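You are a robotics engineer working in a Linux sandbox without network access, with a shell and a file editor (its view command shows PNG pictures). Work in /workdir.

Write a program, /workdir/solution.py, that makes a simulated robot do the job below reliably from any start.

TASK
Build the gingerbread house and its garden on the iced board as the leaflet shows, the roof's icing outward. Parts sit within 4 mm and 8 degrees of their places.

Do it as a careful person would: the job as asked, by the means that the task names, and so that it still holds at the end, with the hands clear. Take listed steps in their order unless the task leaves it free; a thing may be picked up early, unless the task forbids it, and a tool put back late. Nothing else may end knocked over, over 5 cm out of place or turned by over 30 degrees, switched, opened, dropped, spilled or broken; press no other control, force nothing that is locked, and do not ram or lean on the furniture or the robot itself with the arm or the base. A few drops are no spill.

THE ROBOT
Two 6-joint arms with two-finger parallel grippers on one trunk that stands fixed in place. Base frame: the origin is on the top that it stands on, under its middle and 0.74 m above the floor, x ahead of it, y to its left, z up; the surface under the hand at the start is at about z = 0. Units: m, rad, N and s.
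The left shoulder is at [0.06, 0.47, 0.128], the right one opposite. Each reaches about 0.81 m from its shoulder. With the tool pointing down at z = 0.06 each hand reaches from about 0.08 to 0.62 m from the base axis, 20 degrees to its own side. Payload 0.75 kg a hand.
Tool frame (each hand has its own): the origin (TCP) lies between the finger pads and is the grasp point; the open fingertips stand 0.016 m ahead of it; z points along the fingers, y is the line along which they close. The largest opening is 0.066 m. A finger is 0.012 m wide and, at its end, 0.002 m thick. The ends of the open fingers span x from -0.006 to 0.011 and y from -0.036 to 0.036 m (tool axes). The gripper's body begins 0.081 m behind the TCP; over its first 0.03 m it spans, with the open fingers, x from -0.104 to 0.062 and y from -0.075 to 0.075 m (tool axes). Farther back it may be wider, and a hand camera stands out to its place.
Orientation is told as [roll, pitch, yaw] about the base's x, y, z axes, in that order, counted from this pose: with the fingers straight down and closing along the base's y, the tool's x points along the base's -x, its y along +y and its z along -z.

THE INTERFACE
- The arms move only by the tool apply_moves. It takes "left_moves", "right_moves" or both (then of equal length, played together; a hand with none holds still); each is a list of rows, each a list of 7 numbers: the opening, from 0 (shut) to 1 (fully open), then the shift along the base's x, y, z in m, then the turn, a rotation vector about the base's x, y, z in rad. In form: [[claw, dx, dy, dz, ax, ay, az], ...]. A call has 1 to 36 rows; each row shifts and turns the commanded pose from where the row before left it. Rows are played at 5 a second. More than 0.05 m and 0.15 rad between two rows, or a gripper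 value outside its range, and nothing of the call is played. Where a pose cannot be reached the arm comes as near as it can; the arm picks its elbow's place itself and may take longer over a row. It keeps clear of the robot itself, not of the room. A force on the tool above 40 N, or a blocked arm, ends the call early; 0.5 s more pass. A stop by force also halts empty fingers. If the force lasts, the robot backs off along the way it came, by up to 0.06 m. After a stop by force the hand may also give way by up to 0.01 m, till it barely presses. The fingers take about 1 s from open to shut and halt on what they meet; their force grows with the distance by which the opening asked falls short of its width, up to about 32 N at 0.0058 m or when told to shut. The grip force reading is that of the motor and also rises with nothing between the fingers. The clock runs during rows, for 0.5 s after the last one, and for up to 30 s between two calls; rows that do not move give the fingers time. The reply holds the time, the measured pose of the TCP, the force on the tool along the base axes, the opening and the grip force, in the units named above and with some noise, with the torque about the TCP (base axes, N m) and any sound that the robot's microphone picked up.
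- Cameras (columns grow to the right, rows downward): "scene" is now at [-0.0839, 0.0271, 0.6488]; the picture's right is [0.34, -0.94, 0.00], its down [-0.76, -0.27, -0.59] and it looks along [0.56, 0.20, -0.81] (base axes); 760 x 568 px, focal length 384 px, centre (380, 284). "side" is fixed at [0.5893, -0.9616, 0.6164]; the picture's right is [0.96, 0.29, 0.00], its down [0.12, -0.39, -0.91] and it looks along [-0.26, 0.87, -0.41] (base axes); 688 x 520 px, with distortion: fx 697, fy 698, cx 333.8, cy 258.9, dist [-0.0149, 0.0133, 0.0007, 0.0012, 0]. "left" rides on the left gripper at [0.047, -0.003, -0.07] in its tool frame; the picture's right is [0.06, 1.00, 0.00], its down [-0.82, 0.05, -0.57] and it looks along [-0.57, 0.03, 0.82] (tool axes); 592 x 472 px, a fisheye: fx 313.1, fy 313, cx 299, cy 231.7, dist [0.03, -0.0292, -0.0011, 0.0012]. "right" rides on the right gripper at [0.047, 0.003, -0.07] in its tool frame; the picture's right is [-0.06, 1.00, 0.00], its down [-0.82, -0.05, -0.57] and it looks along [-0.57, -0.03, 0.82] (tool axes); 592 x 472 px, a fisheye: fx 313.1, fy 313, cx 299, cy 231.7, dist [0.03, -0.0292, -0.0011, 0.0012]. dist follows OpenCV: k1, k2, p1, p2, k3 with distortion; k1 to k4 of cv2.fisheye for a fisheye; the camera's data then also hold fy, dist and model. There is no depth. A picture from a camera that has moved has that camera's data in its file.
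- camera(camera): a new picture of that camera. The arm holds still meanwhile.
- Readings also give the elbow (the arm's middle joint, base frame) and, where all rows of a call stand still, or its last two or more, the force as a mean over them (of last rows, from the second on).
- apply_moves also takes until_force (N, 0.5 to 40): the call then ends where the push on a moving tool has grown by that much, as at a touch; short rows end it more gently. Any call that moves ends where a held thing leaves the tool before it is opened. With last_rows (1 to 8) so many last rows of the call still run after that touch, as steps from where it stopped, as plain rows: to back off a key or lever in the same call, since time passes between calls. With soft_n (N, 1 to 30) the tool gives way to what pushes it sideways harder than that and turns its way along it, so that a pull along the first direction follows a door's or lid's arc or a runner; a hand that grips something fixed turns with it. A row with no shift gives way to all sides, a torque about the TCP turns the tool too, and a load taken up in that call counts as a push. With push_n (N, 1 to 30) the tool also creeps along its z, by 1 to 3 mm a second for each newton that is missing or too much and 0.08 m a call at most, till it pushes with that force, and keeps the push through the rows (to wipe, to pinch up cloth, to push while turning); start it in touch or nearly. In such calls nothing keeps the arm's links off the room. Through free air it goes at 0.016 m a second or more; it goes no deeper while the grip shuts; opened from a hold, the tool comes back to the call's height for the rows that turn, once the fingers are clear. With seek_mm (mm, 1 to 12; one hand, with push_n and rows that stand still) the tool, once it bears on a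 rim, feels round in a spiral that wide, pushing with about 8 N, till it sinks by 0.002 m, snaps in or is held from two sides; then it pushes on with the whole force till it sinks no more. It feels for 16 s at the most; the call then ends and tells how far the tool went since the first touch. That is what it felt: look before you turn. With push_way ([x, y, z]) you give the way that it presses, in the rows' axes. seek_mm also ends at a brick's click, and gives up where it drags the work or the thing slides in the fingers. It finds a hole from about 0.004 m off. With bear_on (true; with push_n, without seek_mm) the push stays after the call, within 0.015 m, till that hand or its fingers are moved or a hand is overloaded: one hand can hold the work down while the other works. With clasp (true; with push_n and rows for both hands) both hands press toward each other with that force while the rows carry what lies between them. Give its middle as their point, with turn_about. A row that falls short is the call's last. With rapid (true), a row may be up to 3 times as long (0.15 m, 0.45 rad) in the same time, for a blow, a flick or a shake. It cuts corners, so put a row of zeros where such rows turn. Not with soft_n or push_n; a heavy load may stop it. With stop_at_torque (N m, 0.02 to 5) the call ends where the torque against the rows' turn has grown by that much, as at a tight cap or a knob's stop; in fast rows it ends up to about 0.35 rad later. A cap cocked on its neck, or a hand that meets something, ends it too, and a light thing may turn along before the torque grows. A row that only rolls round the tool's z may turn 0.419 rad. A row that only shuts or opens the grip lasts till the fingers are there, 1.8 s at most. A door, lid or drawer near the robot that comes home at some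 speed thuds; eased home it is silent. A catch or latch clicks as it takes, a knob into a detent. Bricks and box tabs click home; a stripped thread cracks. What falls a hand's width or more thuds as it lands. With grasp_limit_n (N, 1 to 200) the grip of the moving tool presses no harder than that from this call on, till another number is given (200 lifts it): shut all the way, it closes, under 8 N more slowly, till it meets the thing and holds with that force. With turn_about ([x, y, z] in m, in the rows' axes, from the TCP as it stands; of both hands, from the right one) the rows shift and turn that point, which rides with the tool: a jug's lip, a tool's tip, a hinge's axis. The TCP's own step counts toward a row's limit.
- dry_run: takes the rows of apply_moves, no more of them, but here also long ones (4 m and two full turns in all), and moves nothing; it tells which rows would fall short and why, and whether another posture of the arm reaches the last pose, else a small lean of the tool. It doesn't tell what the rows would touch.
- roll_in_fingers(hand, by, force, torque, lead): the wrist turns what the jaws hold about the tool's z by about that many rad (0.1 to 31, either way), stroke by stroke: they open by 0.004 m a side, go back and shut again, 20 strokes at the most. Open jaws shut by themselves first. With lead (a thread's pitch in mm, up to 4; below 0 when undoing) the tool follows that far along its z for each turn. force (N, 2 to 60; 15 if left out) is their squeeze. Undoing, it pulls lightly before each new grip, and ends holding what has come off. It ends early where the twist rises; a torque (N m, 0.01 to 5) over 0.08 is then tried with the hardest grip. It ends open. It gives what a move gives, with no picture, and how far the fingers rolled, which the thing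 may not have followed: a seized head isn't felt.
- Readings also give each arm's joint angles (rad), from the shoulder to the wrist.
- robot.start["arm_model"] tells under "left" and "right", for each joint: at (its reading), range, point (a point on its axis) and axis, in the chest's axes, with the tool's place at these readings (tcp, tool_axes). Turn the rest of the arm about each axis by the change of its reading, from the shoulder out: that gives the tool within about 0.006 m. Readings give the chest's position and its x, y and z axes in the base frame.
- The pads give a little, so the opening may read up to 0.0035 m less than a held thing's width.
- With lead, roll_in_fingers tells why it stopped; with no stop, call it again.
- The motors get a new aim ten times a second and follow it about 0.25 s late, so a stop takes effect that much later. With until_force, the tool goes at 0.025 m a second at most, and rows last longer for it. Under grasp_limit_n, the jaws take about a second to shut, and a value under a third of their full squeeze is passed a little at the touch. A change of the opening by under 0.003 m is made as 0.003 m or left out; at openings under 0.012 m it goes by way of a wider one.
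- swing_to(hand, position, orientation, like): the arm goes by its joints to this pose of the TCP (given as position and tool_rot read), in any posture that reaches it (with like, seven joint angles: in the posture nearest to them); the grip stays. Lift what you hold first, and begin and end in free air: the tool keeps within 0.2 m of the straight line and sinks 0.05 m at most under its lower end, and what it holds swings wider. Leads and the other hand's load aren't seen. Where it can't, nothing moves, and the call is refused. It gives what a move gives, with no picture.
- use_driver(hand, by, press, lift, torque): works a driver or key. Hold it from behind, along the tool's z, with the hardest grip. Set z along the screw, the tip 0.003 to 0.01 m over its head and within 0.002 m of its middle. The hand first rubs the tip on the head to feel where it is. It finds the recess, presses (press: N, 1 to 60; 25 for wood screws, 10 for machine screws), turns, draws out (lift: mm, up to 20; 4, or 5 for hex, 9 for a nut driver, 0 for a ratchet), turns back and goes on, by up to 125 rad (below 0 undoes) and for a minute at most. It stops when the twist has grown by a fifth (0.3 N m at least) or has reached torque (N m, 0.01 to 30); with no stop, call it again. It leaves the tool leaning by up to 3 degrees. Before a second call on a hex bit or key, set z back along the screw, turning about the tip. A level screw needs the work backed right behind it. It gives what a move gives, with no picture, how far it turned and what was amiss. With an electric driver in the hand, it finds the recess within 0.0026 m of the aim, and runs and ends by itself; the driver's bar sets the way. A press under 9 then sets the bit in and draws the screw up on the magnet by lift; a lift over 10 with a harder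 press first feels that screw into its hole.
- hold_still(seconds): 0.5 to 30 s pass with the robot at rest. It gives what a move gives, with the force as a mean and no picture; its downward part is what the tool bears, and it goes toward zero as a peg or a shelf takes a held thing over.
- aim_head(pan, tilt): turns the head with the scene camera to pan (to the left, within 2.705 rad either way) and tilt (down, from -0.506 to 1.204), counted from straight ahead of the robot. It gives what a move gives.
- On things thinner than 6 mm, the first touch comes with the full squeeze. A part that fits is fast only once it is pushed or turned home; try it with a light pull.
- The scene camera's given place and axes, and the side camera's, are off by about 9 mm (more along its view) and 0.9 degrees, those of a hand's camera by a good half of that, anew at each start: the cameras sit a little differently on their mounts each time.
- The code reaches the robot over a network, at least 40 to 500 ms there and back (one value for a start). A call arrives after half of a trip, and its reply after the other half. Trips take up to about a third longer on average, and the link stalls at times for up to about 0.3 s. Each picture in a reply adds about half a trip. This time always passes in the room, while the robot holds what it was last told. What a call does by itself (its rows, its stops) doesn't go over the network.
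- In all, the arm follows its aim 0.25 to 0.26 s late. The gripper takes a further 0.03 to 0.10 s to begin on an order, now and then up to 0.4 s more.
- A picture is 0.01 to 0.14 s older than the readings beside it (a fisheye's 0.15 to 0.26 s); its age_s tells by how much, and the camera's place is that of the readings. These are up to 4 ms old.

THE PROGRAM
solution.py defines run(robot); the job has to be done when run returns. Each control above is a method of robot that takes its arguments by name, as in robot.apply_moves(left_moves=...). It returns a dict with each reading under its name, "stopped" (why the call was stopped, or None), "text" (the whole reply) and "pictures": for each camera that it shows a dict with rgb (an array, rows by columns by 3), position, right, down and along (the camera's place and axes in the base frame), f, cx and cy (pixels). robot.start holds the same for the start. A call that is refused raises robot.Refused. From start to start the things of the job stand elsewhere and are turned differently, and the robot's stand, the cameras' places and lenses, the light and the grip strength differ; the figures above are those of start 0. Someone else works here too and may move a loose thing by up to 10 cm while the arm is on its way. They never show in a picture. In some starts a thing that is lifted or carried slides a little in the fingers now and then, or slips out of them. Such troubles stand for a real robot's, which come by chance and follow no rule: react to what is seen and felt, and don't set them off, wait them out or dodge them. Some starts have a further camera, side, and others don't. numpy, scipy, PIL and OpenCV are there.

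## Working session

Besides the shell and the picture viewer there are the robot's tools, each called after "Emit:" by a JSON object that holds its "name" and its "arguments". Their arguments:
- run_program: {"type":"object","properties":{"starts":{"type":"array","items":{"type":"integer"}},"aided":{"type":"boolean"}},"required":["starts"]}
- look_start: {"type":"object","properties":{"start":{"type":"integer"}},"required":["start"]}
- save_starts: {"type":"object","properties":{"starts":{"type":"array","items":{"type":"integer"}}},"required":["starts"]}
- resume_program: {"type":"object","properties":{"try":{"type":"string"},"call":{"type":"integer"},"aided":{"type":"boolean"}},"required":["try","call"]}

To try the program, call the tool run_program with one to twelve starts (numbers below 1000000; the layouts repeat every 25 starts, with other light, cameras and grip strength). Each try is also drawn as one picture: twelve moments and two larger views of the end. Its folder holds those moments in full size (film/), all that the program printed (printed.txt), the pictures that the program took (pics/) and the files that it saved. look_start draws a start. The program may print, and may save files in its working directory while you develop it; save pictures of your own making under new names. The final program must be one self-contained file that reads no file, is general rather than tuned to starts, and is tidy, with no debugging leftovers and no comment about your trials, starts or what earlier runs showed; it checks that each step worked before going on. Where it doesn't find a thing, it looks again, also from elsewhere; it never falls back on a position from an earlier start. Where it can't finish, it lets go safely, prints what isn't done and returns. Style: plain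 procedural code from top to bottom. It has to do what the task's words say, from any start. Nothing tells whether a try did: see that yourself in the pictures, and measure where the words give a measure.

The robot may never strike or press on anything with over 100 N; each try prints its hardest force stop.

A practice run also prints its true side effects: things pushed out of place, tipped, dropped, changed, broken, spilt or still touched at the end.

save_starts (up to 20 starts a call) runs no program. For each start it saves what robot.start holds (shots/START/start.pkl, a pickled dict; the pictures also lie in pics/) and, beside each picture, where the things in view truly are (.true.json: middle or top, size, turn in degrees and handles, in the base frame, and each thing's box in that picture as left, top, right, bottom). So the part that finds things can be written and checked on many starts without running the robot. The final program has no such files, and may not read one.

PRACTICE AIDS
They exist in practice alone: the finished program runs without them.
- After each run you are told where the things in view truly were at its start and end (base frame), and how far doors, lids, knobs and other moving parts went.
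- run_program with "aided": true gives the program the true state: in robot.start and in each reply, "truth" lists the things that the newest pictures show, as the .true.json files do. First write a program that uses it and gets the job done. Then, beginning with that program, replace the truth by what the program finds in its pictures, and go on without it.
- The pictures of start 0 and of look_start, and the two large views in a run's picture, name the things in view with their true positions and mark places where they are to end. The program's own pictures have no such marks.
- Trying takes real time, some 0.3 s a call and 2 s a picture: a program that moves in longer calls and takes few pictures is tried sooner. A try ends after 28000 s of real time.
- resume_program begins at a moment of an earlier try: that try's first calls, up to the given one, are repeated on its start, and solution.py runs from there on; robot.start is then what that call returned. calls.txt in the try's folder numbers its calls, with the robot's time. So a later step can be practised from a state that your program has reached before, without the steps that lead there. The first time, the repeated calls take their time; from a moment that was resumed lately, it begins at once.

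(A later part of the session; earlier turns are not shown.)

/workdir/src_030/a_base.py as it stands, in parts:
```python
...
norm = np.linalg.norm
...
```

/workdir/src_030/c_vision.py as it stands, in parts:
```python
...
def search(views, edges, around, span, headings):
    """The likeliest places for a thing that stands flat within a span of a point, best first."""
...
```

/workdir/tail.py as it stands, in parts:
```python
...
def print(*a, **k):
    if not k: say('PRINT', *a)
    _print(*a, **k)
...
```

View /workdir/runs/032_start9403/film.png

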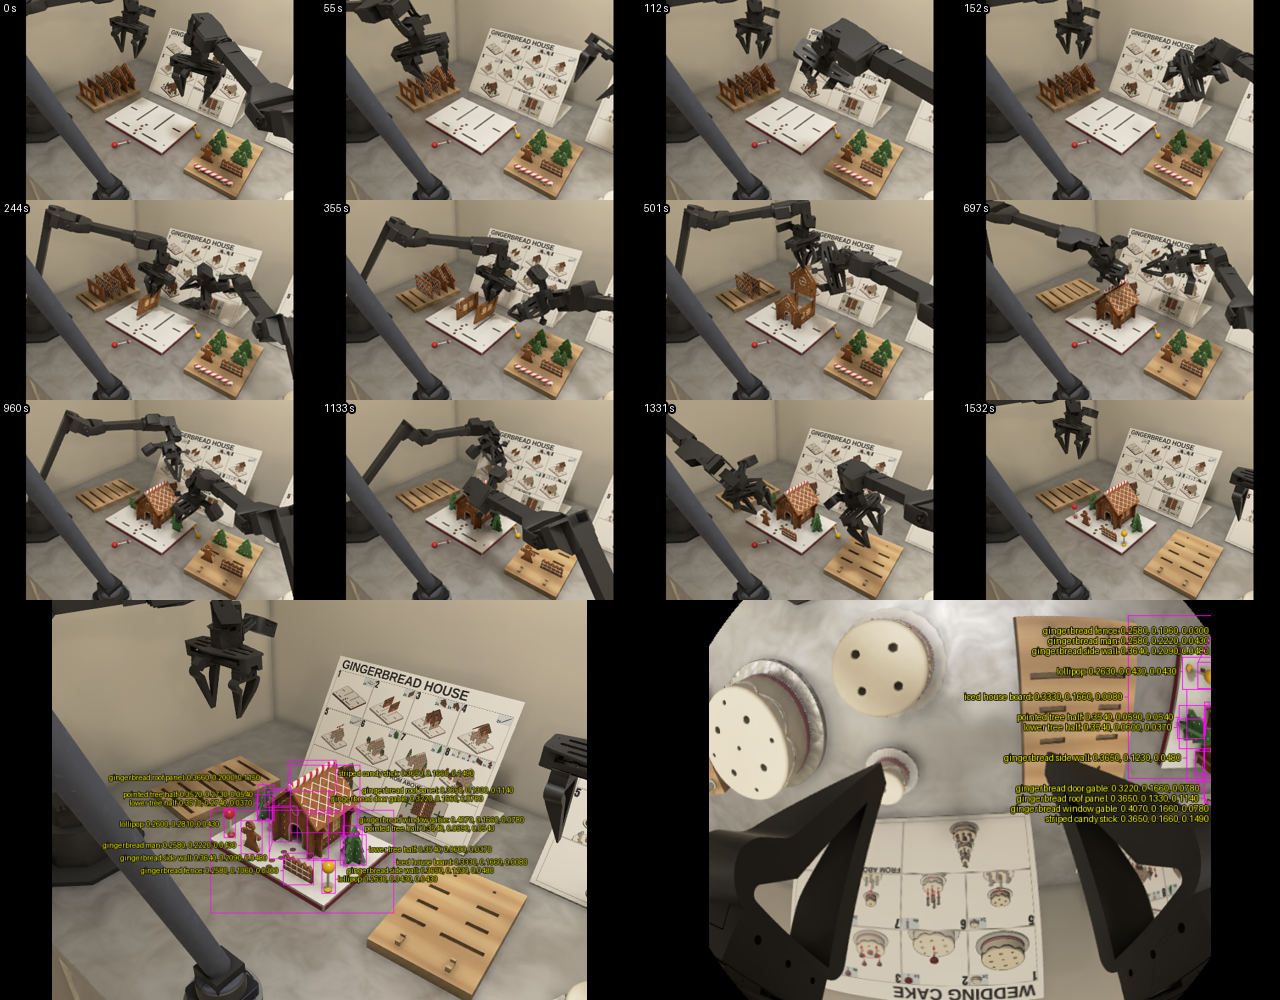

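```bash
cd /workdir && ./lg 032_start8824 590 660 170; echo ......; ./lg 032_start8824 720 770 170 | grep -v travel; echo ....; ./lg 032_start8824 775 810 170 | grep -v travel
```

```text
[590] sight 590l board ok 100/0.71s1 100/0.71s1 100/0.71s1 100/0.71s1 [0 0 -0.1 0 0 0 ] 
[590] sight 590l yellow lollipop ok 33/0.97s1 [0.5 -0.1 0.3 -0.2 -0.1 0 ] eye0,-12,27
[590] INSERT yellow lollipop True [0.1 -1.4 1.4 -0.3 -0.2 -0.2]
[592] glide r err [0.8 -1.9 -0.8 0.5 0.2 -0.1] F [9.0, 13.1, -5.4]
[593] sight 593r board ok 129/0.82s3 [0.3 0.4 0.2 0 0 -0.1] 
[593] sight 593r yellow lollipop ok 43/0.88s3 [-1.1 0.1 1.1 -0.2 0.2 0 ] eye-11,0,6
[594] sight 594l board ok 101/0.68s1 101/0.68s1 101/0.68s1 101/0.68s1 [0.1 0 -0.1 0 0 0 ] 
[594] sight 594l yellow lollipop ok 56/0.97s7 [0.8 -0.6 -0.7 -0.3 -0.1 0 ] eye0,-12,27
[594] RESULT yellow lollipop [-0.1 0.3 0.7] 0.5 true 
[594] === CK 594 take red lollipop left grip [-4.8 0 33.8 0 120 0 ] cost 2.9 t 1703
[595] travel right [298.1 -299.4 268.3] err [1.9 0.6 1.7 -0.1 0.7 -0.3] cpu 0.1
[596] travel left [443.2 79.7 110.7] err [-0.4 1 2.5 -0.4 0.4 0.1] cpu 0.2
[597] sight 597l red lollipop ok 54/0.84s3 [-0.3 0.2 0 0.4 -0.3 0 ] eye-15,8,8
[599] travel left [421.2 69 55.5] err [-0.9 2.3 -3.4 -0.4 -0.7 -0.2] cpu 0.2
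[600] sight 600l red lollipop ok 39/0.78s1 37/0.76s2 37/0.76s2 38/0.78s2 [0 0.9 0.9 0.1 -0.1 0.1] eye-12,0,6
[601] glide l err [1.1 0.8 -1.7 -0.1 0.1 0.2] F [9.8, -18.7, -1.3]
[602] glide l err [-0.2 -1.5 3.1 0.2 0.6 0 ] F [-4.5, 7.1, 0.7]
[603] glide l err [-0.4 0.4 -0.7 -0.1 -0.2 -0.1] F [11.6, -18.7, -0.9]
[604] glide l err [1.3 0.4 0.2 0 -0.2 0.2] F [3.5, -5.8, 1.7]
[605] sight 605l red lollipop ok 43/0.74s2 43/0.74s2 43/0.74s2 43/0.74s2 [0.1 0.1 -0.2 0.1 -0.1 0 ] eye-9,0,4
[606] closed 0.003 32.7
[607] === CK 607 set_down red lollipop left q [-0.1 0.2 2.5 -0.8 1.4 2.7] t 1735
[611] travel left [195.4 316.4 75.5] err [0.4 -0.3 2.3 -0.1 0.4 0.2] cpu 0.6
[612] travel right [232 140 168.2] err [2.5 -0.6 0.3 0.2 0.1 -0.2] cpu 0.1
[613] sight 613r board ok 95/0.90s0 [0 0.3 -0.2 0 -0.1 0 ] 
[613] sight 613r red lollipop ok 39/0.87s5 [0.2 0.3 -0.3 0.3 4.8 0 ] eye14,17,18
[614] travel right [163.5 195.1 146.1] err [1.7 -1.2 0.8 0.1 0.4 0.1] cpu 0.0
[615] sight 615r board ok 162/0.94s1 [0.2 -0.2 -0.1 0 -0.1 -0.1] 
[615] sight 615r red lollipop ok 24/0.63s4 25/0.68s6 25/0.66s4 26/0.70s7 [0.6 0 0.2 0 -0.6 0 ] eye15,6,16
[616] glide l err [-2.4 1.3 0.7 0.1 0 0 ] F [-6.4, 0.0, 1.2]
[617] glide l err [-1.2 0.3 0.1 0.1 0 0 ] F [7.5, 1.7, -5.6]
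[618] sight 618l board ok 96/0.80s3 98/0.81s3 98/0.81s3 98/0.81s3 [0.7 0.6 0.4 0.1 -0.1 0.2] 
[618] sight 618l red lollipop ok 33/0.85s3 [-0.1 0 -0.7 0 0.3 0 ] eye-9,0,3
[619] glide l err [-0.3 0.4 0.8 -0.2 -0.2 0.1] F [2.6, 1.5, 4.8]
[620] sight 620r board ok 162/0.95s3 [0.3 -0.2 0 0 -0.1 0 ] 
[620] sight 620r red lollipop ok 30/0.81s2 29/0.81s2 29/0.81s2 28/0.80s1 [0 0.1 0.1 0.1 -0.1 0 ] eye17,6,16
[621] glide l err [-0.1 0.3 -0.8 0 0 0 ] F [6.5, 0.3, -4.2]
[622] glide l err [1.8 -0.8 -0.2 -0.1 -0.2 0.2] F [6.1, -0.3, -5.9]
[623] glide l err [-0.3 0.3 0.1 -0.1 0.3 0.1] F [0.4, 0.7, -5.7]
[624] glide l* err [1.4 1.8 3.6 0.4 -0.5 0.3] F [-1.4, 1.2, 14.2]
[625] glide l* err [1.9 2.2 5.9 0.3 -1.4 0.2] F [-7.1, 2.0, 19.9]
[626] sight 626r board ok 149/0.97s2 [0.1 0.2 0.2 0 0 0 ] 
[626] sight 626r red lollipop NO 18/0.62s-1 17/0.59s-1 17/0.59s-1 19/0.66s-1 eye17,6,16
[627] glide l* err [4.5 2.1 8 0.6 -1.6 -0.2] F [1.7, 0.8, 22.3]
[627] INSERT red lollipop True [4.5 2.1 2 0.6 -1.6 -0.2]
[629] glide l err [1.4 1.4 -0.8 -0.3 0.1 0.7] F [-3.1, -1.1, -4.7]
[630] sight 630l board ok 81/0.66s1 81/0.63s1 81/0.63s1 81/0.62s1 [0.3 0 0.2 0 0 0 ] 
[630] sight 630l red lollipop NO 0/0.00s-1 0/0.00s-1 0/0.00s-1 6/0.11s-1 eye-12,0,4
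[631] sight 631r board ok 160/0.97s1 [0 -0.1 0 0 0 0 ] 
[631] sight 631r red lollipop NO 3/0.05s-1 2/0.03s-1 3/0.06s-1 4/0.09s-1 eye17,6,18
[631] RESULT red lollipop LOST [0 0 -0] 0.0 true 
[631] === CK 631 find_again red lollipop on board t 1796
[632] travel left [237.9 357.3 110.2] err [1 -1.7 0.2 0 0.1 -0.6] cpu 0.2
[633] sight 633l board ok 132/0.86s3 [-0.1 1 -0.6 0.1 0.1 0 ] 
[633] sight 633l red lollipop NO 0/0.00s-1 5/0.08s-1 5/0.08s-1 4/0.06s-1 eye-10,-2,16
[634] travel right [301.9 -298.5 273.6] err [-1.9 1.5 -3.5 -0.3 -0.9 0.4] cpu 0.1
[635] travel left [167.6 322.4 134.6] err [1.8 -1.3 0.8 0.3 0.2 0.2] cpu 0.1
[636] sight 636l board ok 108/0.62s2 108/0.62s2 108/0.62s2 108/0.62s2 [0.5 0.5 0.4 0 0 0 ] 
[636] sight 636l red lollipop NO 0/0.00s-1 0/0.00s-1 0/0.00s-1 0/0.00s-1 eye1,-7,19
[638] travel left [91.8 309.6 163.9] err [-2 2.8 0.9 0.3 -0.4 0 ] cpu 0.5
[639] sight 639l board ok 309/0.99s2 [1.6 -1.1 -0.2 -0.1 -0.1 -0.2] 
[639] sight 639l red lollipop NO 0/0.00s-1 0/0.00s-1 0/0.00s-1 0/0.00s-1 eye8,-9,23
[640] travel left [202.2 361.1 185.1] err [2 -5.1 -0.8 0.3 0.2 1.2] cpu 0.1
[641] sight 641l board ok 233/0.83s2 [0.9 0.7 0.6 0.1 -0.1 0 ] 
[641] sight 641l red lollipop NO 0/0.00s-1 0/0.00s-1 0/0.00s-1 0/0.00s-1 eye-8,-5,24
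[642] travel left [211.8 370.9 282.6] err [-1.6 1 -0.4 -0.1 0.3 -0.4] cpu 0.0
[643] spot 643 red lollipop True 67/0.91 [121.7 301.9 9.4]
[644] travel left [113.6 278.3 68.8] err [-2.1 -1.6 -0.8 0.3 0.2 -0.1] cpu 0.1
[645] sight 645l red lollipop ok 49/0.74s4 47/0.67s5 41/0.59s-1 49/0.68s11 [1.4 0.1 -1 0 -2.9 0 ] eye10,-2,12
[646] travel left [195.1 322.1 111.4] err [-0.9 0.8 1.5 0.2 -0.7 0 ] cpu 0.1
[647] sight 647l red lollipop ok 58/0.85s3 [0.8 0.2 0.9 0.1 0.6 0 ] eye15,-5,-9
[647] === CK 647 take red lollipop left grip [-3.5 0 37 0 90 0 ] cost 1.7 t 1852
[648] sight 648l red lollipop ok 55/0.81s1 55/0.81s1 55/0.81s1 55/0.81s2 [0 0 -0.1 -0.1 -0.3 0 ] eye-16,0,-9
[651] travel left [122.8 290.7 51.5] err [-0.5 -0.9 -1.8 0 0 0.3] cpu 0.2
[652] sight 652l red lollipop ok 38/0.61s4 41/0.66s6 39/0.63s4 41/0.66s4 [0.1 1 1.1 0.3 -0.3 0.1] eye-11,0,0
[653] glide l err [0.6 1.7 0.3 -0.1 0.2 -0.1] F [0.1, -1.7, 5.2]
[654] glide l err [-0.2 -0.2 0.4 -0.1 -0.2 0 ] F [0.9, -1.0, 5.5]
[655] sight 655l red lollipop NO 30/0.48s-1 32/0.52s-1 33/0.53s-1 31/0.51s-1 eye-8,0,0
[656] closed 0.0027 32.8
[657] === CK 657 hand_over red lollipop grip [0 0 57 0 60 0] t 1877
[659] travel left [343.9 38.6 268.2] err [-4.8 -5.4 1.5 0.5 -0.6 -0.5] cpu 0.2
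[660] travel right [302.9 -6.8 338.6] err [-0.9 -2 4.8 0.6 0.4 -0.2] cpu 0.0
......
[721] glide r err [1.2 1.4 -0.8 0 0 0.1] F [7.2, 10.0, -0.6]
[722] === CK 722 set_down red lollipop left q [-0.9 -0.4 2.5 0 1 -2.5] t 2027
[726] sight 726r board ok 140/0.70s2 140/0.70s2 140/0.70s2 140/0.70s2 [0.9 0.8 -0.1 0.1 -0.1 0 ] 
[726] sight 726r red lollipop ok 34/0.85s1 [-0.5 1.8 0.2 2.1 1.4 0 ] eye-14,4,21
[728] sight 728r board ok 188/0.99s1 [0.9 0 -0.6 0 -0.2 -0.1] 
[728] sight 728r red lollipop ok 31/0.74s2 29/0.71s3 30/0.71s3 28/0.70s7 [-0.1 -0.1 -0.1 0.1 0.3 -0.1] eye-22,9,22
[729] glide l err [-0.8 -0.8 -0.1 -0.1 0 -0.3] F [0.9, 1.2, 4.7]
[730] glide l err [0.1 0.3 -0.5 0.1 0.1 0.3] F [3.8, -6.4, 0.0]
[731] sight 731l board ok 46/0.90s1 [-0.1 -0.6 -0.1 -0.1 0 0 ] 
[731] sight 731l red lollipop ok 35/0.80s10 [1.6 -0.9 -0.7 -0.9 -0.3 0.1] eye-4,0,13
[732] glide l err [-1.6 -1.4 0.5 -0.1 0.5 -0.1] F [-2.0, 1.0, 2.2]
[733] sight 733r board ok 183/0.98s1 [0.1 0.1 0 0 0 0 ] 
[733] sight 733r red lollipop ok 27/0.77s1 27/0.77s1 27/0.77s1 27/0.77s1 [0.2 0.4 0.2 0.1 0 -0.1] eye-22,8,24
[734] glide l err [0.3 1.7 0 0.1 -0.3 -0.2] F [-1.5, 3.3, -2.2]
[735] glide l err [0.3 1 -0.2 0 -0.2 -0.2] F [3.4, -5.1, -0.4]
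[736] glide l err [0.4 0 1.9 0 0.1 0.1] F [2.2, -2.6, -4.1]
[737] glide l* err [-2.8 -1.1 3.1 -0.3 0.6 0.1] F [-0.3, -0.3, 9.4]
[738] glide l* err [-4.5 -2.9 3.8 -0.8 0.8 0.1] F [2.0, -0.4, 11.1]
[739] sight 739r board ok 182/0.97s0 [0 -0.1 -0.1 0 0 0 ] 
[739] sight 739r red lollipop ok 21/0.72s5 21/0.72s6 21/0.72s6 21/0.70s6 [3.7 2.5 1.5 2.6 -2.5 -0.1] eye-22,8,25
[740] glide l* err [-7.7 -3.8 8.1 -1 1.7 -0.1] F [1.1, -3.4, 16.9]
[740] INSERT red lollipop True [-7.6 -3.8 2.9 -1 1.7 -0.1]
[742] glide l err [0.2 -1.2 1.2 -0.1 -0.1 -0.3] F [1.8, -1.0, -6.1]
[743] sight 743l board NO 42/0.76s-1 42/0.76s-1 42/0.76s-1 42/0.76s-1 
[743] sight 743l red lollipop NO 4/0.09s-1 4/0.07s-1 4/0.07s-1 4/0.07s-1 eye-4,0,16
[744] sight 744r board ok 178/0.95s1 [-0.1 0 0 0 0 0 ] 
[744] sight 744r red lollipop NO 5/0.09s-1 4/0.08s-1 6/0.12s-1 7/0.15s-1 eye-22,8,26
[744] RESULT red lollipop LOST [0 0 0] 0.0 true 
[744] === CK 744 find_again red lollipop on board t 2069
[746] sight 746l board ok 169/0.67s0 168/0.67s0 168/0.67s0 169/0.67s0 [-0.3 0.7 0 0.1 0 0 ] 
[746] sight 746l red lollipop NO 6/0.11s-1 7/0.15s-1 7/0.15s-1 10/0.19s-1 eye-1,4,22
[748] sight 748l board NO 96/0.56s-1 91/0.55s-1 97/0.57s-1 92/0.55s-1 
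[748] sight 748l red lollipop NO 6/0.13s-1 6/0.13s-1 6/0.13s-1 6/0.10s-1 eye6,-1,18
[750] sight 750l board ok 141/0.82s2 [0 0.8 -0.5 0 0.1 0 ] 
[750] sight 750l red lollipop NO 8/0.12s-1 8/0.12s-1 8/0.12s-1 8/0.12s-1 eye10,-9,16
[752] sight 752l board ok 190/0.79s1 191/0.80s1 192/0.80s1 192/0.80s1 [-0.3 -0.1 -0.5 0 0.1 0 ] 
[752] sight 752l red lollipop NO 8/0.13s-1 8/0.13s-1 9/0.15s-1 8/0.13s-1 eye12,-1,20
[754] spot 754 red lollipop True 55/0.95 [194.9 344.1 20.9]
[756] sight 756l red lollipop ok 50/0.82s7 51/0.86s8 [-3.1 2.9 -1.1 0.5 -0.6 -0.1] eye10,2,20
[758] sight 758l red lollipop ok 61/0.82s6 [0.4 -0.1 1 -0.4 0.6 -0.1] eye9,-10,9
[758] === CK 758 take red lollipop left grip [0 0 57 155.9 0 90 ] cost 2.0 t 2104
[760] sight 760l red lollipop ok 58/0.91s7 [0.1 -0.6 -0.3 0.3 0.4 -0.1] eye-12,3,17
[762] sight 762l red lollipop ok 46/0.74s5 46/0.74s5 46/0.74s5 48/0.77s5 [0.6 -0.8 -0.8 -0.1 0.1 0 ] eye-7,0,14
[763] glide l err [-0.2 0.4 0 0 0.2 -0.2] F [0.6, -1.3, 4.7]
[764] glide l err [1.4 0.5 0.2 -0.2 0.1 0 ] F [1.3, -0.7, 9.4]
[765] sight 765l red lollipop ok 43/0.74s5 43/0.74s5 43/0.74s5 43/0.74s5 [0.1 -0.2 0 -0.1 -0.3 0 ] eye-4,0,13
[766] closed 0.0201 32.5
[767] === CK 767 set_down red lollipop left q [-1.8 0 2.6 0.9 1.3 0.5] t 2122
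....
[775] sight 775r board ok 166/0.95s3 [1.5 0.7 -1.1 -0.1 -0.1 -0.2] 
[775] sight 775r red lollipop ok 20/0.67s3 24/0.80s4 20/0.67s4 15/0.58s-1 [-0.6 0.8 -1.7 0.4 0.1 0.1] eye-4,-31,27
[776] glide l err [-0.6 -1.5 0.5 -0.1 0 0 ] F [-1.0, -6.5, -2.6]
[777] glide l err [0.6 0.8 -0.4 0.1 -0.1 0 ] F [-2.1, -7.0, -2.5]
[778] sight 778l board ok 58/0.74s2 58/0.74s2 58/0.74s2 57/0.73s2 [1 -1.1 -0.2 -0.1 -0.1 -0.1] 
[778] sight 778l red lollipop ok 33/0.75s12 [0.8 1.2 0.9 1.2 0.3 0 ] eye-4,1,13
[779] glide l err [-0.2 -0.2 -0.1 -0.1 0.2 0.1] F [-0.1, -1.5, 4.3]
[780] sight 780r board ok 160/0.95s3 [-0.1 0.2 0.1 0 0.1 0 ] 
[780] sight 780r red lollipop NO 17/0.81s-1 16/0.76s-1 16/0.76s-1 16/0.76s-1 eye-5,-32,27
[781] glide l* err [0.6 -2.6 3.2 -0.2 -0.7 -0.5] F [0.7, -2.4, 11.1]
[782] glide l* err [0.5 -1.1 0.2 -0.3 -0.2 0 ] F [0.1, -1.8, 2.6]
[783] sight 783r board ok 160/0.94s1 [0 0.1 0 0 0 0 ] 
[783] sight 783r red lollipop NO 16/0.80s-1 16/0.80s-1 16/0.80s-1 16/0.80s-1 eye-5,-32,28
[783] INSERT red lollipop True [0.5 -1.1 0.2 -0.4 -0.2 0 ]
[785] glide l err [0.2 0 0.5 0 0 -0.2] F [1.7, -0.7, -6.9]
[786] sight 786l board ok 90/0.90s3 [0.2 -0.3 -0.7 0 0.1 0 ] 
[786] sight 786l red lollipop ok 59/0.95s2 [-0.3 1.1 -0.2 0.1 0.9 0.1] eye-7,1,14
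[787] sight 787r board ok 162/0.95s3 [0.2 -0.1 -0.2 0 0 0 ] 
[787] sight 787r red lollipop ok 48/0.92s13 [-0.4 0 1 -0.3 -0.5 0 ] eye-5,-32,29
[787] RESULT red lollipop [-1 -0.7 0.7] 0.5 true 
[787] === INSPECT
[790] sight 790l board NO 104/0.55s-1 104/0.55s-1 104/0.55s-1 104/0.55s-1 
[790] sight 790l red lollipop ok 53/0.80s4 54/0.82s7 54/0.82s7 49/0.83s7 [0.9 0.7 -0.5 0.5 -0.4 0 ] eye7,8,14
[792] sight 792l board ok 201/0.86s0 [0.2 -0.3 0.1 -0.1 0 0 ] 
[792] sight 792l red lollipop ok 58/0.88s4 [0.4 0 -0.2 0.2 -0.1 -0.1] eye8,13,18
[792] sight 792l side wall ok 44/0.92s1 [-0.3 -0.2 -0.2 0.1 -0.1 0.1] eye5,-22,18
[792] sight 792l side wall NO 0/0.00s-1 0/0.00s-1 0/0.00s-1 0/0.00s-1 eye5,-31,17
[792] sight 792l window gable NO 0/0.00s-1 0/0.00s-1 0/0.00s-1 0/0.00s-1 eye26,9,17
[792] sight 792l roof panel ok 41/0.93s3 [0.3 -0.1 0.3 -0.1 -0.1 0 ] eye5,-21,-6
[792] sight 792l roof panel NO 0/0.00s-1 0/0.00s-1 0/0.00s-1 0/0.00s-1 eye-5,16,30
[792] sight 792l candy stick NO 13/0.68s-1 12/0.63s-1 12/0.63s-1 13/0.68s-1 eye-26,3,11
[792] sight 792l pointed tree half ok 73/0.81s4 82/0.83s13 [0 0.4 -0.2 0.6 -0.3 0 ] eye4,-16,17
[792] sight 792l pointed tree half NO 0/0.00s-1 0/0.00s-1 0/0.00s-1 0/0.00s-1 eye-4,37,17
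[792] sight 792l gingerbread man ok 0/0.00s-1 4/0.11s-1 4/0.11s-1 37/0.90s908 [0.4 -0.3 0.3 16.9 -0.8 -1.4] eye-20,5,17
[792] sight 792l yellow lollipop NO 0/0.00s-1 0/0.00s-1 0/0.00s-1 0/0.00s-1 eye23,-30,17
[795] sight 795l board ok 122/0.73s3 122/0.73s3 122/0.73s3 122/0.73s3 [-0.8 0.9 0.3 0 0.1 0 ] 
[795] sight 795l yellow lollipop ok 57/0.95s4 [0.2 0 -0.1 0.1 -0.3 0 ] eye10,-3,22
[795] sight 795l door gable NO 36/0.58s-1 36/0.57s-1 38/0.59s-1 36/0.57s-1 eye2,-11,21
[795] sight 795l window gable NO 0/0.00s-1 0/0.00s-1 0/0.00s-1 0/0.00s-1 eye-2,19,21
[795] sight 795l roof panel NO 0/0.00s-1 0/0.00s-1 0/0.00s-1 0/0.00s-1 eye-15,-7,13
[795] sight 795l candy stick NO 0/0.00s-1 0/0.00s-1 0/0.00s-1 0/0.00s-1 eye2,8,21
[795] sight 795l lower tree half NO 0/0.00s-1 0/0.00s-1 0/0.00s-1 0/0.00s-1 eye-12,14,22
[795] sight 795l lower tree half ok 32/0.84s17 [-0.3 0.3 0.5 -0.2 -0.3 0.1] eye8,14,22
[795] sight 795l pointed tree half ok 43/0.98s2 [0 0.1 -0.4 -0.2 0.1 0 ] eye-14,8,21
[795] sight 795l fence ok 60/0.91s7 [-0.1 -0.3 0.7 -1.3 -0.5 0.5] eye3,5,22
[797] sight 797l board ok 197/0.72s1 197/0.72s1 197/0.72s1 197/0.72s1 [-0.5 0 -0.8 0 0.1 0 ] 
[797] sight 797l lower tree half ok 54/0.89s5 [0.2 -0.1 1.2 -0.1 0 -0.3] eye6,-13,18
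[797] sight 797l side wall ok 28/0.97s3 [0 0.1 -0.1 0.1 0.3 0 ] eye-12,-21,18
[797] sight 797l door gable ok 31/1.00s3 [0.2 0 0.2 0.1 -0.1 -0.1] eye-17,17,17
[797] sight 797l window gable NO 8/0.62s-1 9/0.69s-1 9/0.69s-1 8/0.62s-1 eye17,-8,17
[797] sight 797l roof panel ok 26/0.87s2 [0 0 -0.1 -0.1 -0.1 0 ] eye12,9,24
[797] sight 797l candy stick NO 0/0.00s-1 0/0.00s-1 0/0.00s-1 0/0.00s-1 eye-17,4,-7
[799] sight 799l board ok 106/0.69s1 107/0.69s1 107/0.69s1 107/0.69s1 [-0.7 -0.2 -0.6 0 0.1 0 ] 
[799] sight 799l candy stick ok 50/0.70s3 49/0.69s3 48/0.68s3 46/0.65s3 [-0.2 -0.6 0 0 0 0 ] eye-13,18,1
[801] sight 801l board ok 196/0.98s1 [-0.5 -0.4 -0.3 0 0.1 0 ] 
[801] sight 801l window gable ok 51/0.85s2 [0.1 0.3 -0.1 0.1 -0.1 0 ] eye8,-10,21
[803] sight 803l board ok 158/0.80s1 158/0.80s1 158/0.80s1 158/0.80s1 [0.2 1.1 0.1 0.1 0 0 ] 
[803] sight 803l gingerbread man ok 63/0.88s1 [-0.2 0.7 -0.5 1.1 0.3 0.7] eye0,10,22
[805] sight 805l board ok 102/0.77s1 100/0.76s1 100/0.76s1 100/0.76s1 [0.4 0.5 0.1 0 0 0 ] 
[805] sight 805l gingerbread man ok 47/0.80s4 47/0.81s5 47/0.81s5 47/0.81s5 [0.1 0.5 0.6 0.1 0 -0.6] eye-10,6,15
[805] RESULT side wall [0.6 -0.1 -1.2] 0.3 true 
[805] RESULT side wall [1 1.3 0.5] 0.3 true 
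[805] RESULT door gable [-0.3 -0.3 0.1] 0.3 true 
[805] RESULT window gable [-0.1 -0.7 0.6] 0.4 true 
[805] RESULT roof panel [0.4 -0.7 0 ] 0.2 true 
[805] RESULT roof panel [0.4 0.8 -0.3] 0.4 true 
[805] RESULT candy stick [0.7 0.1 -0.8] 0.4 true 
[805] RESULT lower tree half [0.5 0.5 1.1] 0.5 true 
[805] RESULT lower tree half [-0.4 1.2 0 ] 0.5 true 
[805] RESULT pointed tree half [0.2 -0.1 0.1] 0.4 true 
[805] RESULT pointed tree half [0.1 0.3 0.3] 0.4 true 
[805] RESULT gingerbread man [0.5 -10 -0.6] 17.7 true 
[805] RESULT fence [0.6 0.2 0.6] 1.1 true 
[805] RESULT yellow lollipop [-0.3 0.5 0.7] 0.3 true 
[805] RESULT red lollipop [-1 -0.5 0.6] 0.3 true 
[806] sight 806l board ok 128/0.80s1 128/0.80s1 128/0.80s1 128/0.80s1 [-0.2 0 0 -0.1 0 0.1] 
[806] sight 806l gingerbread man ok 47/0.82s1 [0.7 -0.2 -0.2 0.1 -0.3 -0.5] eye-10,6,15
[808] sight 808l board ok 111/0.88s2 [1.1 -0.5 -0.3 -0.1 -0.1 -0.1] 
[808] sight 808l gingerbread man ok 49/0.86s20 [-0.8 0.2 0.7 0 0.6 1.1] eye10,6,18
[808] === CK 808 take gingerbread man left grip [-1.5 0 56.1 0 -165 0 ] cost 0.6 t 2239
[810] sight 810l board ok 96/0.69s0 96/0.69s0 96/0.69s0 96/0.69s0 [0.4 -0.4 -0.1 -0.1 -0.1 0 ] 
[810] sight 810l gingerbread man ok 47/0.77s5 43/0.70s12 43/0.70s12 43/0.70s13 [-0.3 0 0.1 -0.1 0.2 0.2] eye3,7,20
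```

```bash
cd /workdir && cat rk.py; cat sv.py | head -40
```

```text
from dv import *
import re
DEV.log=open('/dev/null','w')
out=[]
for d in sorted(sum([glob.glob(f'runs/{r}_*') for r in sys.argv[1:]],[])):
    cases=[];cur=None
    for l in open(d+'/log.txt'):
        if '=== CK' in l:
            cur=None
            if 'set_down' in l and any(w in l for w in('side wall','lower','man','fence')): cur=dict(ck=int(l.split()[3]),tries=[],seq=[]); cases.append(cur)
        m=re.search(r'glide [lr]\* err \[(.*?)\] F \[(.*?)\]',l)
        if cur and m: cur['seq'].append(np.r_[np.array(m[1].replace('-',' -').split(),float)[:3],float(m[2].split(',')[2])])
        if cur and 'INSERT' in l: cur['tries'].append(('True' in l,cur['seq'])); cur['seq']=[]
    for c in cases:
        if not c['tries']: continue
        restore(f"{d}/ck/{c['ck']}.pkl"); arm=[a for a in world.arms if load_of(a)][0]; part=load_of(arm)
        try: _,hold,_=plan(part,[Record(arm=arm,grip=grip_on(part),cost=0)],.02)
        except Trouble: continue
        if not hold: continue
        goal=inv(where(world.board))@hold.pose; way=way_in(arm,part,goal)
        r=to_vector(inv(goal)@way[0]); lean,cock=-r[3]/DEG,r[4]/DEG
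        outw=inv(hold.pose)[:3,:3]@unit((hold.pose[:3,3]-SHOULDER[arm.name])*(1,1,0))
        out.append((d[5:],part.name,arm.name,cock,lean,outw,c['tries']))
pickle.dump(out,open(f'rk_{sys.argv[1]}.pkl','wb'))
# sv.py run k cols call[:thing[,thing]][@size] ...   overlays of fits, cropped around the first thing
from dv import *
n=sys.argv[1]; cols=int(sys.argv[2]); ims=[]
for a in sys.argv[3:]:
    a,_,size=a.partition('@'); c,_,names=a.partition(':'); v=load(n,int(c)); fs=[]
    things=[(load_of(world.arms[0]) or load_of(world.arms[1])) if x=='h' else world.board if x=='b' else world.tray if x=='t' else world.rack if x=='r' else world.parts[int(x)] for x in names.split(',') if x]
    for t in things:
        DEV.fits=[]; sight(v,t); fs.append(max(DEV.fits,key=lambda e:e.count*e.share))
    if size:
        m=pixels(v,apply(where(things[0]),things[0].shape.surface)); m=(m.min(0)+m.max(0))/2; r=int(size)/2; m=np.clip(m,r,(592-r,472-r))
        crop=(m[0]-r,m[1]-r,m[0]+r,m[1]+r); ims.append(draw(v,fs,400/int(size),crop))
    else: ims.append(draw(v,fs,1))
tile(ims,cols)
```

```bash
cd /workdir && cat > ins.py <<'E'
import glob,sys,re,numpy as np
np.set_printoptions(precision=1,suppress=True,linewidth=220)
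def vec(s): return np.array(s.replace('-',' -').split(),float)
rows=[]
for d in sorted(sum([glob.glob(f'runs/{r}_*') for r in sys.argv[1:]],[])):
    seq=[];last=None
    for l in open(d+'/log.txt'):
        if '=== CK' in l: seq=[]; last=None
        m=re.search(r'glide [lr]\* err \[(.*?)\] F \[(.*?)\]',l)
        if m: seq.append(np.r_[vec(m[1])[:3],float(m[2].split(',')[2])])
        m=re.search(r'\[(\d+)\] INSERT (.*?) (True|False) \[(.*?)\]',l)
        if m: last=dict(run=d[5:],call=m[1],name=m[2],ok=m[3]=='True',off=vec(m[4]),seq=seq,res=None); rows.append(last); seq=[]
        m=re.search(r'RESULT (.*?) (LOST)? *\[(.*?)\] (\S+)',l)
        if m and last and last['res'] is None: last['res']=(bool(m[2]),vec(m[3]),float(m[4]))
if __name__=='__main__':
  for kind in ('lollipop','wall','lower','man','fence','gable','pointed'):
    rs=[r for r in rows if kind in r['name']]
    good=[r for r in rs if r['ok'] and r['res'] and not r['res'][0] and np.linalg.norm(r['res'][1])<3.5 and r['res'][2]<7]
    o=np.array([r['off'][:3] for r in good]); lat=np.linalg.norm(o[:,:2],axis=1)
    print('==',kind,len(rs),'good',len(good),'|x| q',np.quantile(abs(o[:,0]),[.5,.9,.97,1]),'|y|',np.quantile(abs(o[:,1]),[.5,.9,.97,1]),'lat',np.quantile(lat,[.5,.9,.97,1]),'z',np.quantile(o[:,2],[0,.5,.9,1]),'Fz',np.quantile([r['seq'][-1][3] for r in good],[.1,.5,.9,1]))
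    for r in rs:
        if not any(r is g for g in good) and (r['ok'] or kind=='lollipop'): print('  ',r['run'],r['call'],r['ok'],r['off'][:3],r['res'] and r['res'][0],*r['seq'][-3:])
E
python3 ins.py 029 030 031 032
```

```text
== lollipop 83 good 75 |x| q [0.5 2.3 2.7 3.2] |y| [0.5 1.1 2.  6.9] lat [0.9 2.5 3.1 7.5] z [-3.9  0.8  1.6  2.7] Fz [ 2.4  4.9  9.4 12.8]
   030_start7510 642 False [-2.2  5.3  7.9] None [-1.9  4.   5.2 12.3] [-2.1  5.3  7.9 13.2]
   030_start7510 658 False [-1.   3.5  8.1] None [-1.2  2.7  5.2  9. ] [-1.9  4.8  7.9  7.6]
   030_start8122 591 True [4.9 1.5 4.9] True [1.7 0.7 3.4 8.8] [ 3.5  2.5  5.4 10.8] [ 4.9  1.5 11.   7.5]
   030_start8122 663 False [ 0.7 -0.1  8.1] None [ 2.   0.2  4.9 12.3] [ 3.7  0.9  7.4 12.2]
   032_start8824 627 True [4.5 2.1 2. ] True [ 1.4  1.8  3.6 14.2] [ 1.9  2.2  5.9 19.9] [ 4.5  2.1  8.  22.3]
   032_start8824 740 True [-7.6 -3.8  2.9] True [-2.8 -1.1  3.1  9.4] [-4.5 -2.9  3.8 11.1] [-7.7 -3.8  8.1 16.9]
   032_start8913 677 False [-0.7  0.4  6.5] None [2.7 1.2 4.1 9.1] [ 4.7  0.2  5.9 11.1]
   032_start9311 587 False [ 0.6 -2.5  8.8] None [-0.1 -1.3  5.8  5.5] [ 0.5 -1.8  8.8  7.9]
== wall 82 good 76 |x| q [0.6 1.1 1.4 1.5] |y| [0.5 1.1 1.4 2.4] lat [0.9 1.4 1.5 2.5] z [-1.1  0.3  0.9  1.3] Fz [-1.6 -0.2  6.4 13.6]
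== lower 108 good 75 |x| q [0.6 1.2 1.8 4. ] |y| [0.5 1.4 1.8 1.9] lat [1.  1.7 2.2 4. ] z [-1.1  0.6  1.3  2.5] Fz [-1.2  2.1  9.  21.6]
   029_start6366 321 True [ 1.2 -0.  -0.5] True [-0.4 -0.3 -0.  -3.3] [ 0.4  0.3 -1.1 -2. ] [ 1.2 -0.  -0.5  1.5]
== man 51 good 39 |x| q [0.7 1.4 1.9 3.3] |y| [0.7 1.5 1.7 2.7] lat [1.1 2.  3.1 3.5] z [-0.7  0.1  1.1  1.5] Fz [-1.7  1.   8.7 13.6]
== fence 51 good 37 |x| q [0.4 1.2 1.3 1.4] |y| [0.6 1.2 1.6 1.7] lat [1.  1.5 1.7 2.1] z [-0.8  0.3  1.1  1.5] Fz [-3.   0.4  7.2 12.4]
   029_start5733 592 True [ 0.6 -0.2  1.1] False [-0.1  0.8 -0.8 -0.3] [ 0.5 -0.4 -1.1 -1.3] [ 0.6 -0.2  1.1  2.8]
== gable 78 good 75 |x| q [0.6 1.3 1.8 3.1] |y| [0.5 1.2 1.5 2.2] lat [0.9 1.6 2.3 3.3] z [-0.6  0.3  1.1  1.5] Fz [ 3.2  5.6  8.7 16. ]
== pointed 80 good 76 |x| q [0.6 1.3 2.1 2.4] |y| [0.6 1.6 2.5 4. ] lat [1.1 2.  2.7 4.6] z [-1.2  0.5  1.2  2.9] Fz [ 3.7  6.   9.5 14.8]
   030_start8021 435 True [ 9.3 -1.7  3.1] True [ 0.1 -0.1  0.2  4.3] [ 2.7 -0.9  4.8 18. ] [ 9.3 -1.7  8.5 21.5]
```

```bash
cd /workdir && cat > t11.py <<'E'
from ins import *
for r in rows:
    o=r['off']
    if r['ok'] and r['res'] and not r['res'][0] and (np.hypot(*o[:2])>2.4 or o[2]>1.7): print(r['name'][:12],r['run'],r['call'],o[:3],'|',*r['seq'][-3:],r['res'][1:])
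E
python3 t11.py 029 030 031 032; grep -n "HOLES\|^LOLLI\|def lollipop" -A3 src/b_shapes.py | head -60
```

```text
pointed tree 029_start5352 523 [0.6 1.3 2.5] | [-1.  -1.1 -1.6  3.8] [-0.3  0.4  4.  10.3] [ 0.6  1.2  5.3 11.6] (array([ 0.5, -0.3,  0.9]), 0.6)
red lollipop 029_start5604 772 [2.5 0.1 1. ] | [ 0.2  0.6 -0.8  4.6] [1.1 0.7 1.8 6.2] [ 2.5  0.1  2.6 -0.3] (array([-0.4,  0.8,  1.4]), 1.0)
red lollipop 029_start5733 729 [-2.5 -1.9  0.5] | [-0.8  0.4  2.1  5.1] [-1.6 -0.2  1.5  4.1] [-2.5 -1.9  2.3  9.4] (array([-0.6,  0.4,  1.7]), 0.8)
side wall 029_start5859 179 [-0.6  2.4  0. ] | [0.7 2.2 5.4 3.2] [ 1.7  3.8  5.2 10.2] [-0.6  2.4  4.6 13.6] (array([0.9, 1.2, 0.5]), 0.1)
door gable 029_start5859 251 [3.1 1.2 1.1] | [0.6 0.1 1.9 3.1] [1.6 0.7 0.9 6.9] [3.1 1.1 3.1 8.6] (array([-0.9,  0. ,  0.4]), 0.5)
pointed tree 029_start5859 651 [ 0.7 -3.3 -1.2] | [-0.4 -2.   3.8  4.1] [-0.1 -2.2  3.6  4. ] [ 0.7 -3.3  2.2  6.2] (array([-0.8,  1.3,  1.2]), 1.2)
yellow lolli 029_start6240 566 [0.9 0.9 1.9] | [1.3 0.9 3.8 5.8] [0.4 0.5 2.3 2.3] [ 0.9  0.9  5.  11.3] (array([-0.4,  0.2,  0.5]), 0.2)
lower tree h 029_start6366 359 [2.1 1.5 1.3] | [ 0.3  1.2  2.6 -1.8] [ 1.1  1.4  1.8 -1.6] [ 1.7  1.5  1.8 -2.5] (array([0.9, 0.7, 0.6]), 0.4)
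pointed tree 029_start6495 508 [-2.4  0.8  0.2] | [-1.4  0.   5.9  3.6] [-1.2 -0.2  6.3  4. ] [-2.4  0.8  5.8  5.7] (array([-0.2,  0.9, -0. ]), 0.3)
gingerbread  029_start6495 610 [ 1.9 -2.7 -0.7] | [ 0.6 -0.8 -0.9 -0.7] [ 2.3 -0.9 -1.7 -1. ] [ 1.4 -2.7 -0.3  0.7] (array([ 0.8, -0.5,  0.4]), 0.3)
yellow lolli 030_start7009 580 [1.8 0.1 2. ] | [1.3 0.6 3.  6. ] [-0.6 -0.4  1.2  3. ] [1.8 0.1 4.9 6.3] (array([ 0.2,  0.4, -0.5]), 1.3)
red lollipop 030_start7205 691 [ 3.2 -0.3 -0.9] | [0.7 0.7 0.  4.6] [0.3 0.7 0.2 3.8] (array([-1.1, -0.5,  0.5]), 0.5)
yellow lolli 030_start7510 673 [2.2 1.  1. ] | [-0.5 -0.5 -0.5  1.1] [1.1 0.3 1.2 5.9] (array([0.3, 0.6, 0.1]), 2.0)
red lollipop 030_start7613 686 [2.5 0.5 1.4] | [1.3 0.5 1.4 3.6] [1.4 0.4 1.5 3.7] (array([-1.2, -0.5,  0.7]), 0.8)
yellow lolli 030_start7919 738 [ 2.2 -2.   2.2] | [ 0.8 -0.8 -0.5  4.6] [ 0.8 -0.6  2.3 -0.1] [ 2.2 -2.   5.2  5.2] (array([0.5, 0. , 0.8]), 0.2)
red lollipop 030_start8122 680 [2.6 0.  2.1] | [ 1.  -0.3 -0.8  3.9] [1.1 0.  0.8 9.8] [2.6 0.  4.2 4.9] (array([-1.8,  0.2,  1.6]), 0.4)
red lollipop 031_start8314 663 [2.9 6.9 2.7] | [ 0.5 -0.2 -0.4  4.7] [ 0.7  0.1  1.1 15.1] [ 2.9  6.9  6.7 12.8] (array([-1.1,  0.3,  0.3]), 0.5)
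door gable 032_start8421 144 [1.  2.2 1.5] | [-0.3 -0.2 -1.   4.3] [-0.3  0.9  0.3  9.9] [1.  2.2 3.7 4.5] (array([-0.2,  0.9,  0.2]), 1.0)
window gable 032_start8505 186 [-2.2 -1.1  0.5] | [-0.6 -0.5 -0.5 -0.8] [-1.7 -1.3  1.5  7.3] [-2.2 -1.1  2.   7.5] (array([-1.2, -0.1, -0.3]), 0.5)
pointed tree 032_start8505 410 [ 2.3 -4.   2.9] | [1.5 0.3 0.6 5.3] [ 3.  -1.8  5.2 12.8] [ 2.3 -3.9  5.8 14.7] (array([0.1, 1.3, 0.7]), 0.3)
red lollipop 032_start8505 659 [-2.4 -0.8 -0.4] | [-0.9 -0.5 -0.8  5.8] [-0.9 -0.6  0.3 10.4] (array([-1.7, -0.5,  0.2]), 1.1)
yellow lolli 032_start8619 578 [ 2.7 -0.2  2. ] | [ 0.6 -0.1 -1.2  3.2] [ 0.6 -0.2  1.5  5.8] [ 2.7 -0.2  3.9  2.7] (array([ 0.2, -0.1,  1. ]), 0.2)
lower tree h 032_start8913 442 [4.  0.2 2.5] | [ 4.   0.1  1.6 -0.9] [3.5 0.  2.7 5.2] [ 4.   0.2  5.4 21.6] (array([0.8, 0.4, 0.4]), 0.6)
pointed tree 032_start9403 503 [-0.8  2.6  0.6] | [-0.8  1.4  4.2  2.6] [-0.3  2.4  4.5  3.2] [-0.8  2.6  5.6  6.3] (array([-0. , -0.1,  0.2]), 0.6)
gingerbread  032_start9516 488 [-3.3  1.3 -0.2] | [0.1 0.3 0.1 1.2] [-0.5  0.7 -0.2 -0.5] [-0.8  1.6  0.5 -0.2] (array([0.2, 0.4, 0.8]), 0.5)
yellow lolli 032_start9516 565 [ 0.2 -0.9  1.8] | [-0.1 -0.5  4.   3.5] [-0.1 -0.8  2.2  3.5] [ 0.2 -0.9  4.4  4. ] (array([0.7, 0.2, 0.7]), 0.8)
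110:HOLES = {"yellow": 122, "red": -115.4}
111-
112-
113-def iced_board():
--
120:                            + [round_mark(x, -72, 2.7) for x in HOLES.values()]
121-                            + [round_mark(4 * (-1) ** k, -28 - 16 * k, 6) for k in range(5)])
122-    return shape
123-
--
137:def lollipop(colour):
138-    collar = [(2, 8), (7.4, 8), (7.4, 11), (4, 14), (2, 14)]
139-    return lathe([([(0, 0), (2, 0), (2, 8)], None), (collar, colour), ([(2, 14), (2, 46)], None),
140-                  (arc(0, 57, 11, -80, 90, 13), colour)])
--
154:LOLLIPOPS = {"yellow": lollipop("yellow"), "red": lollipop("red")}
155-
156-BOARD = iced_board()
157-RACK = slab(156, 240, 19.5, "wood")
```

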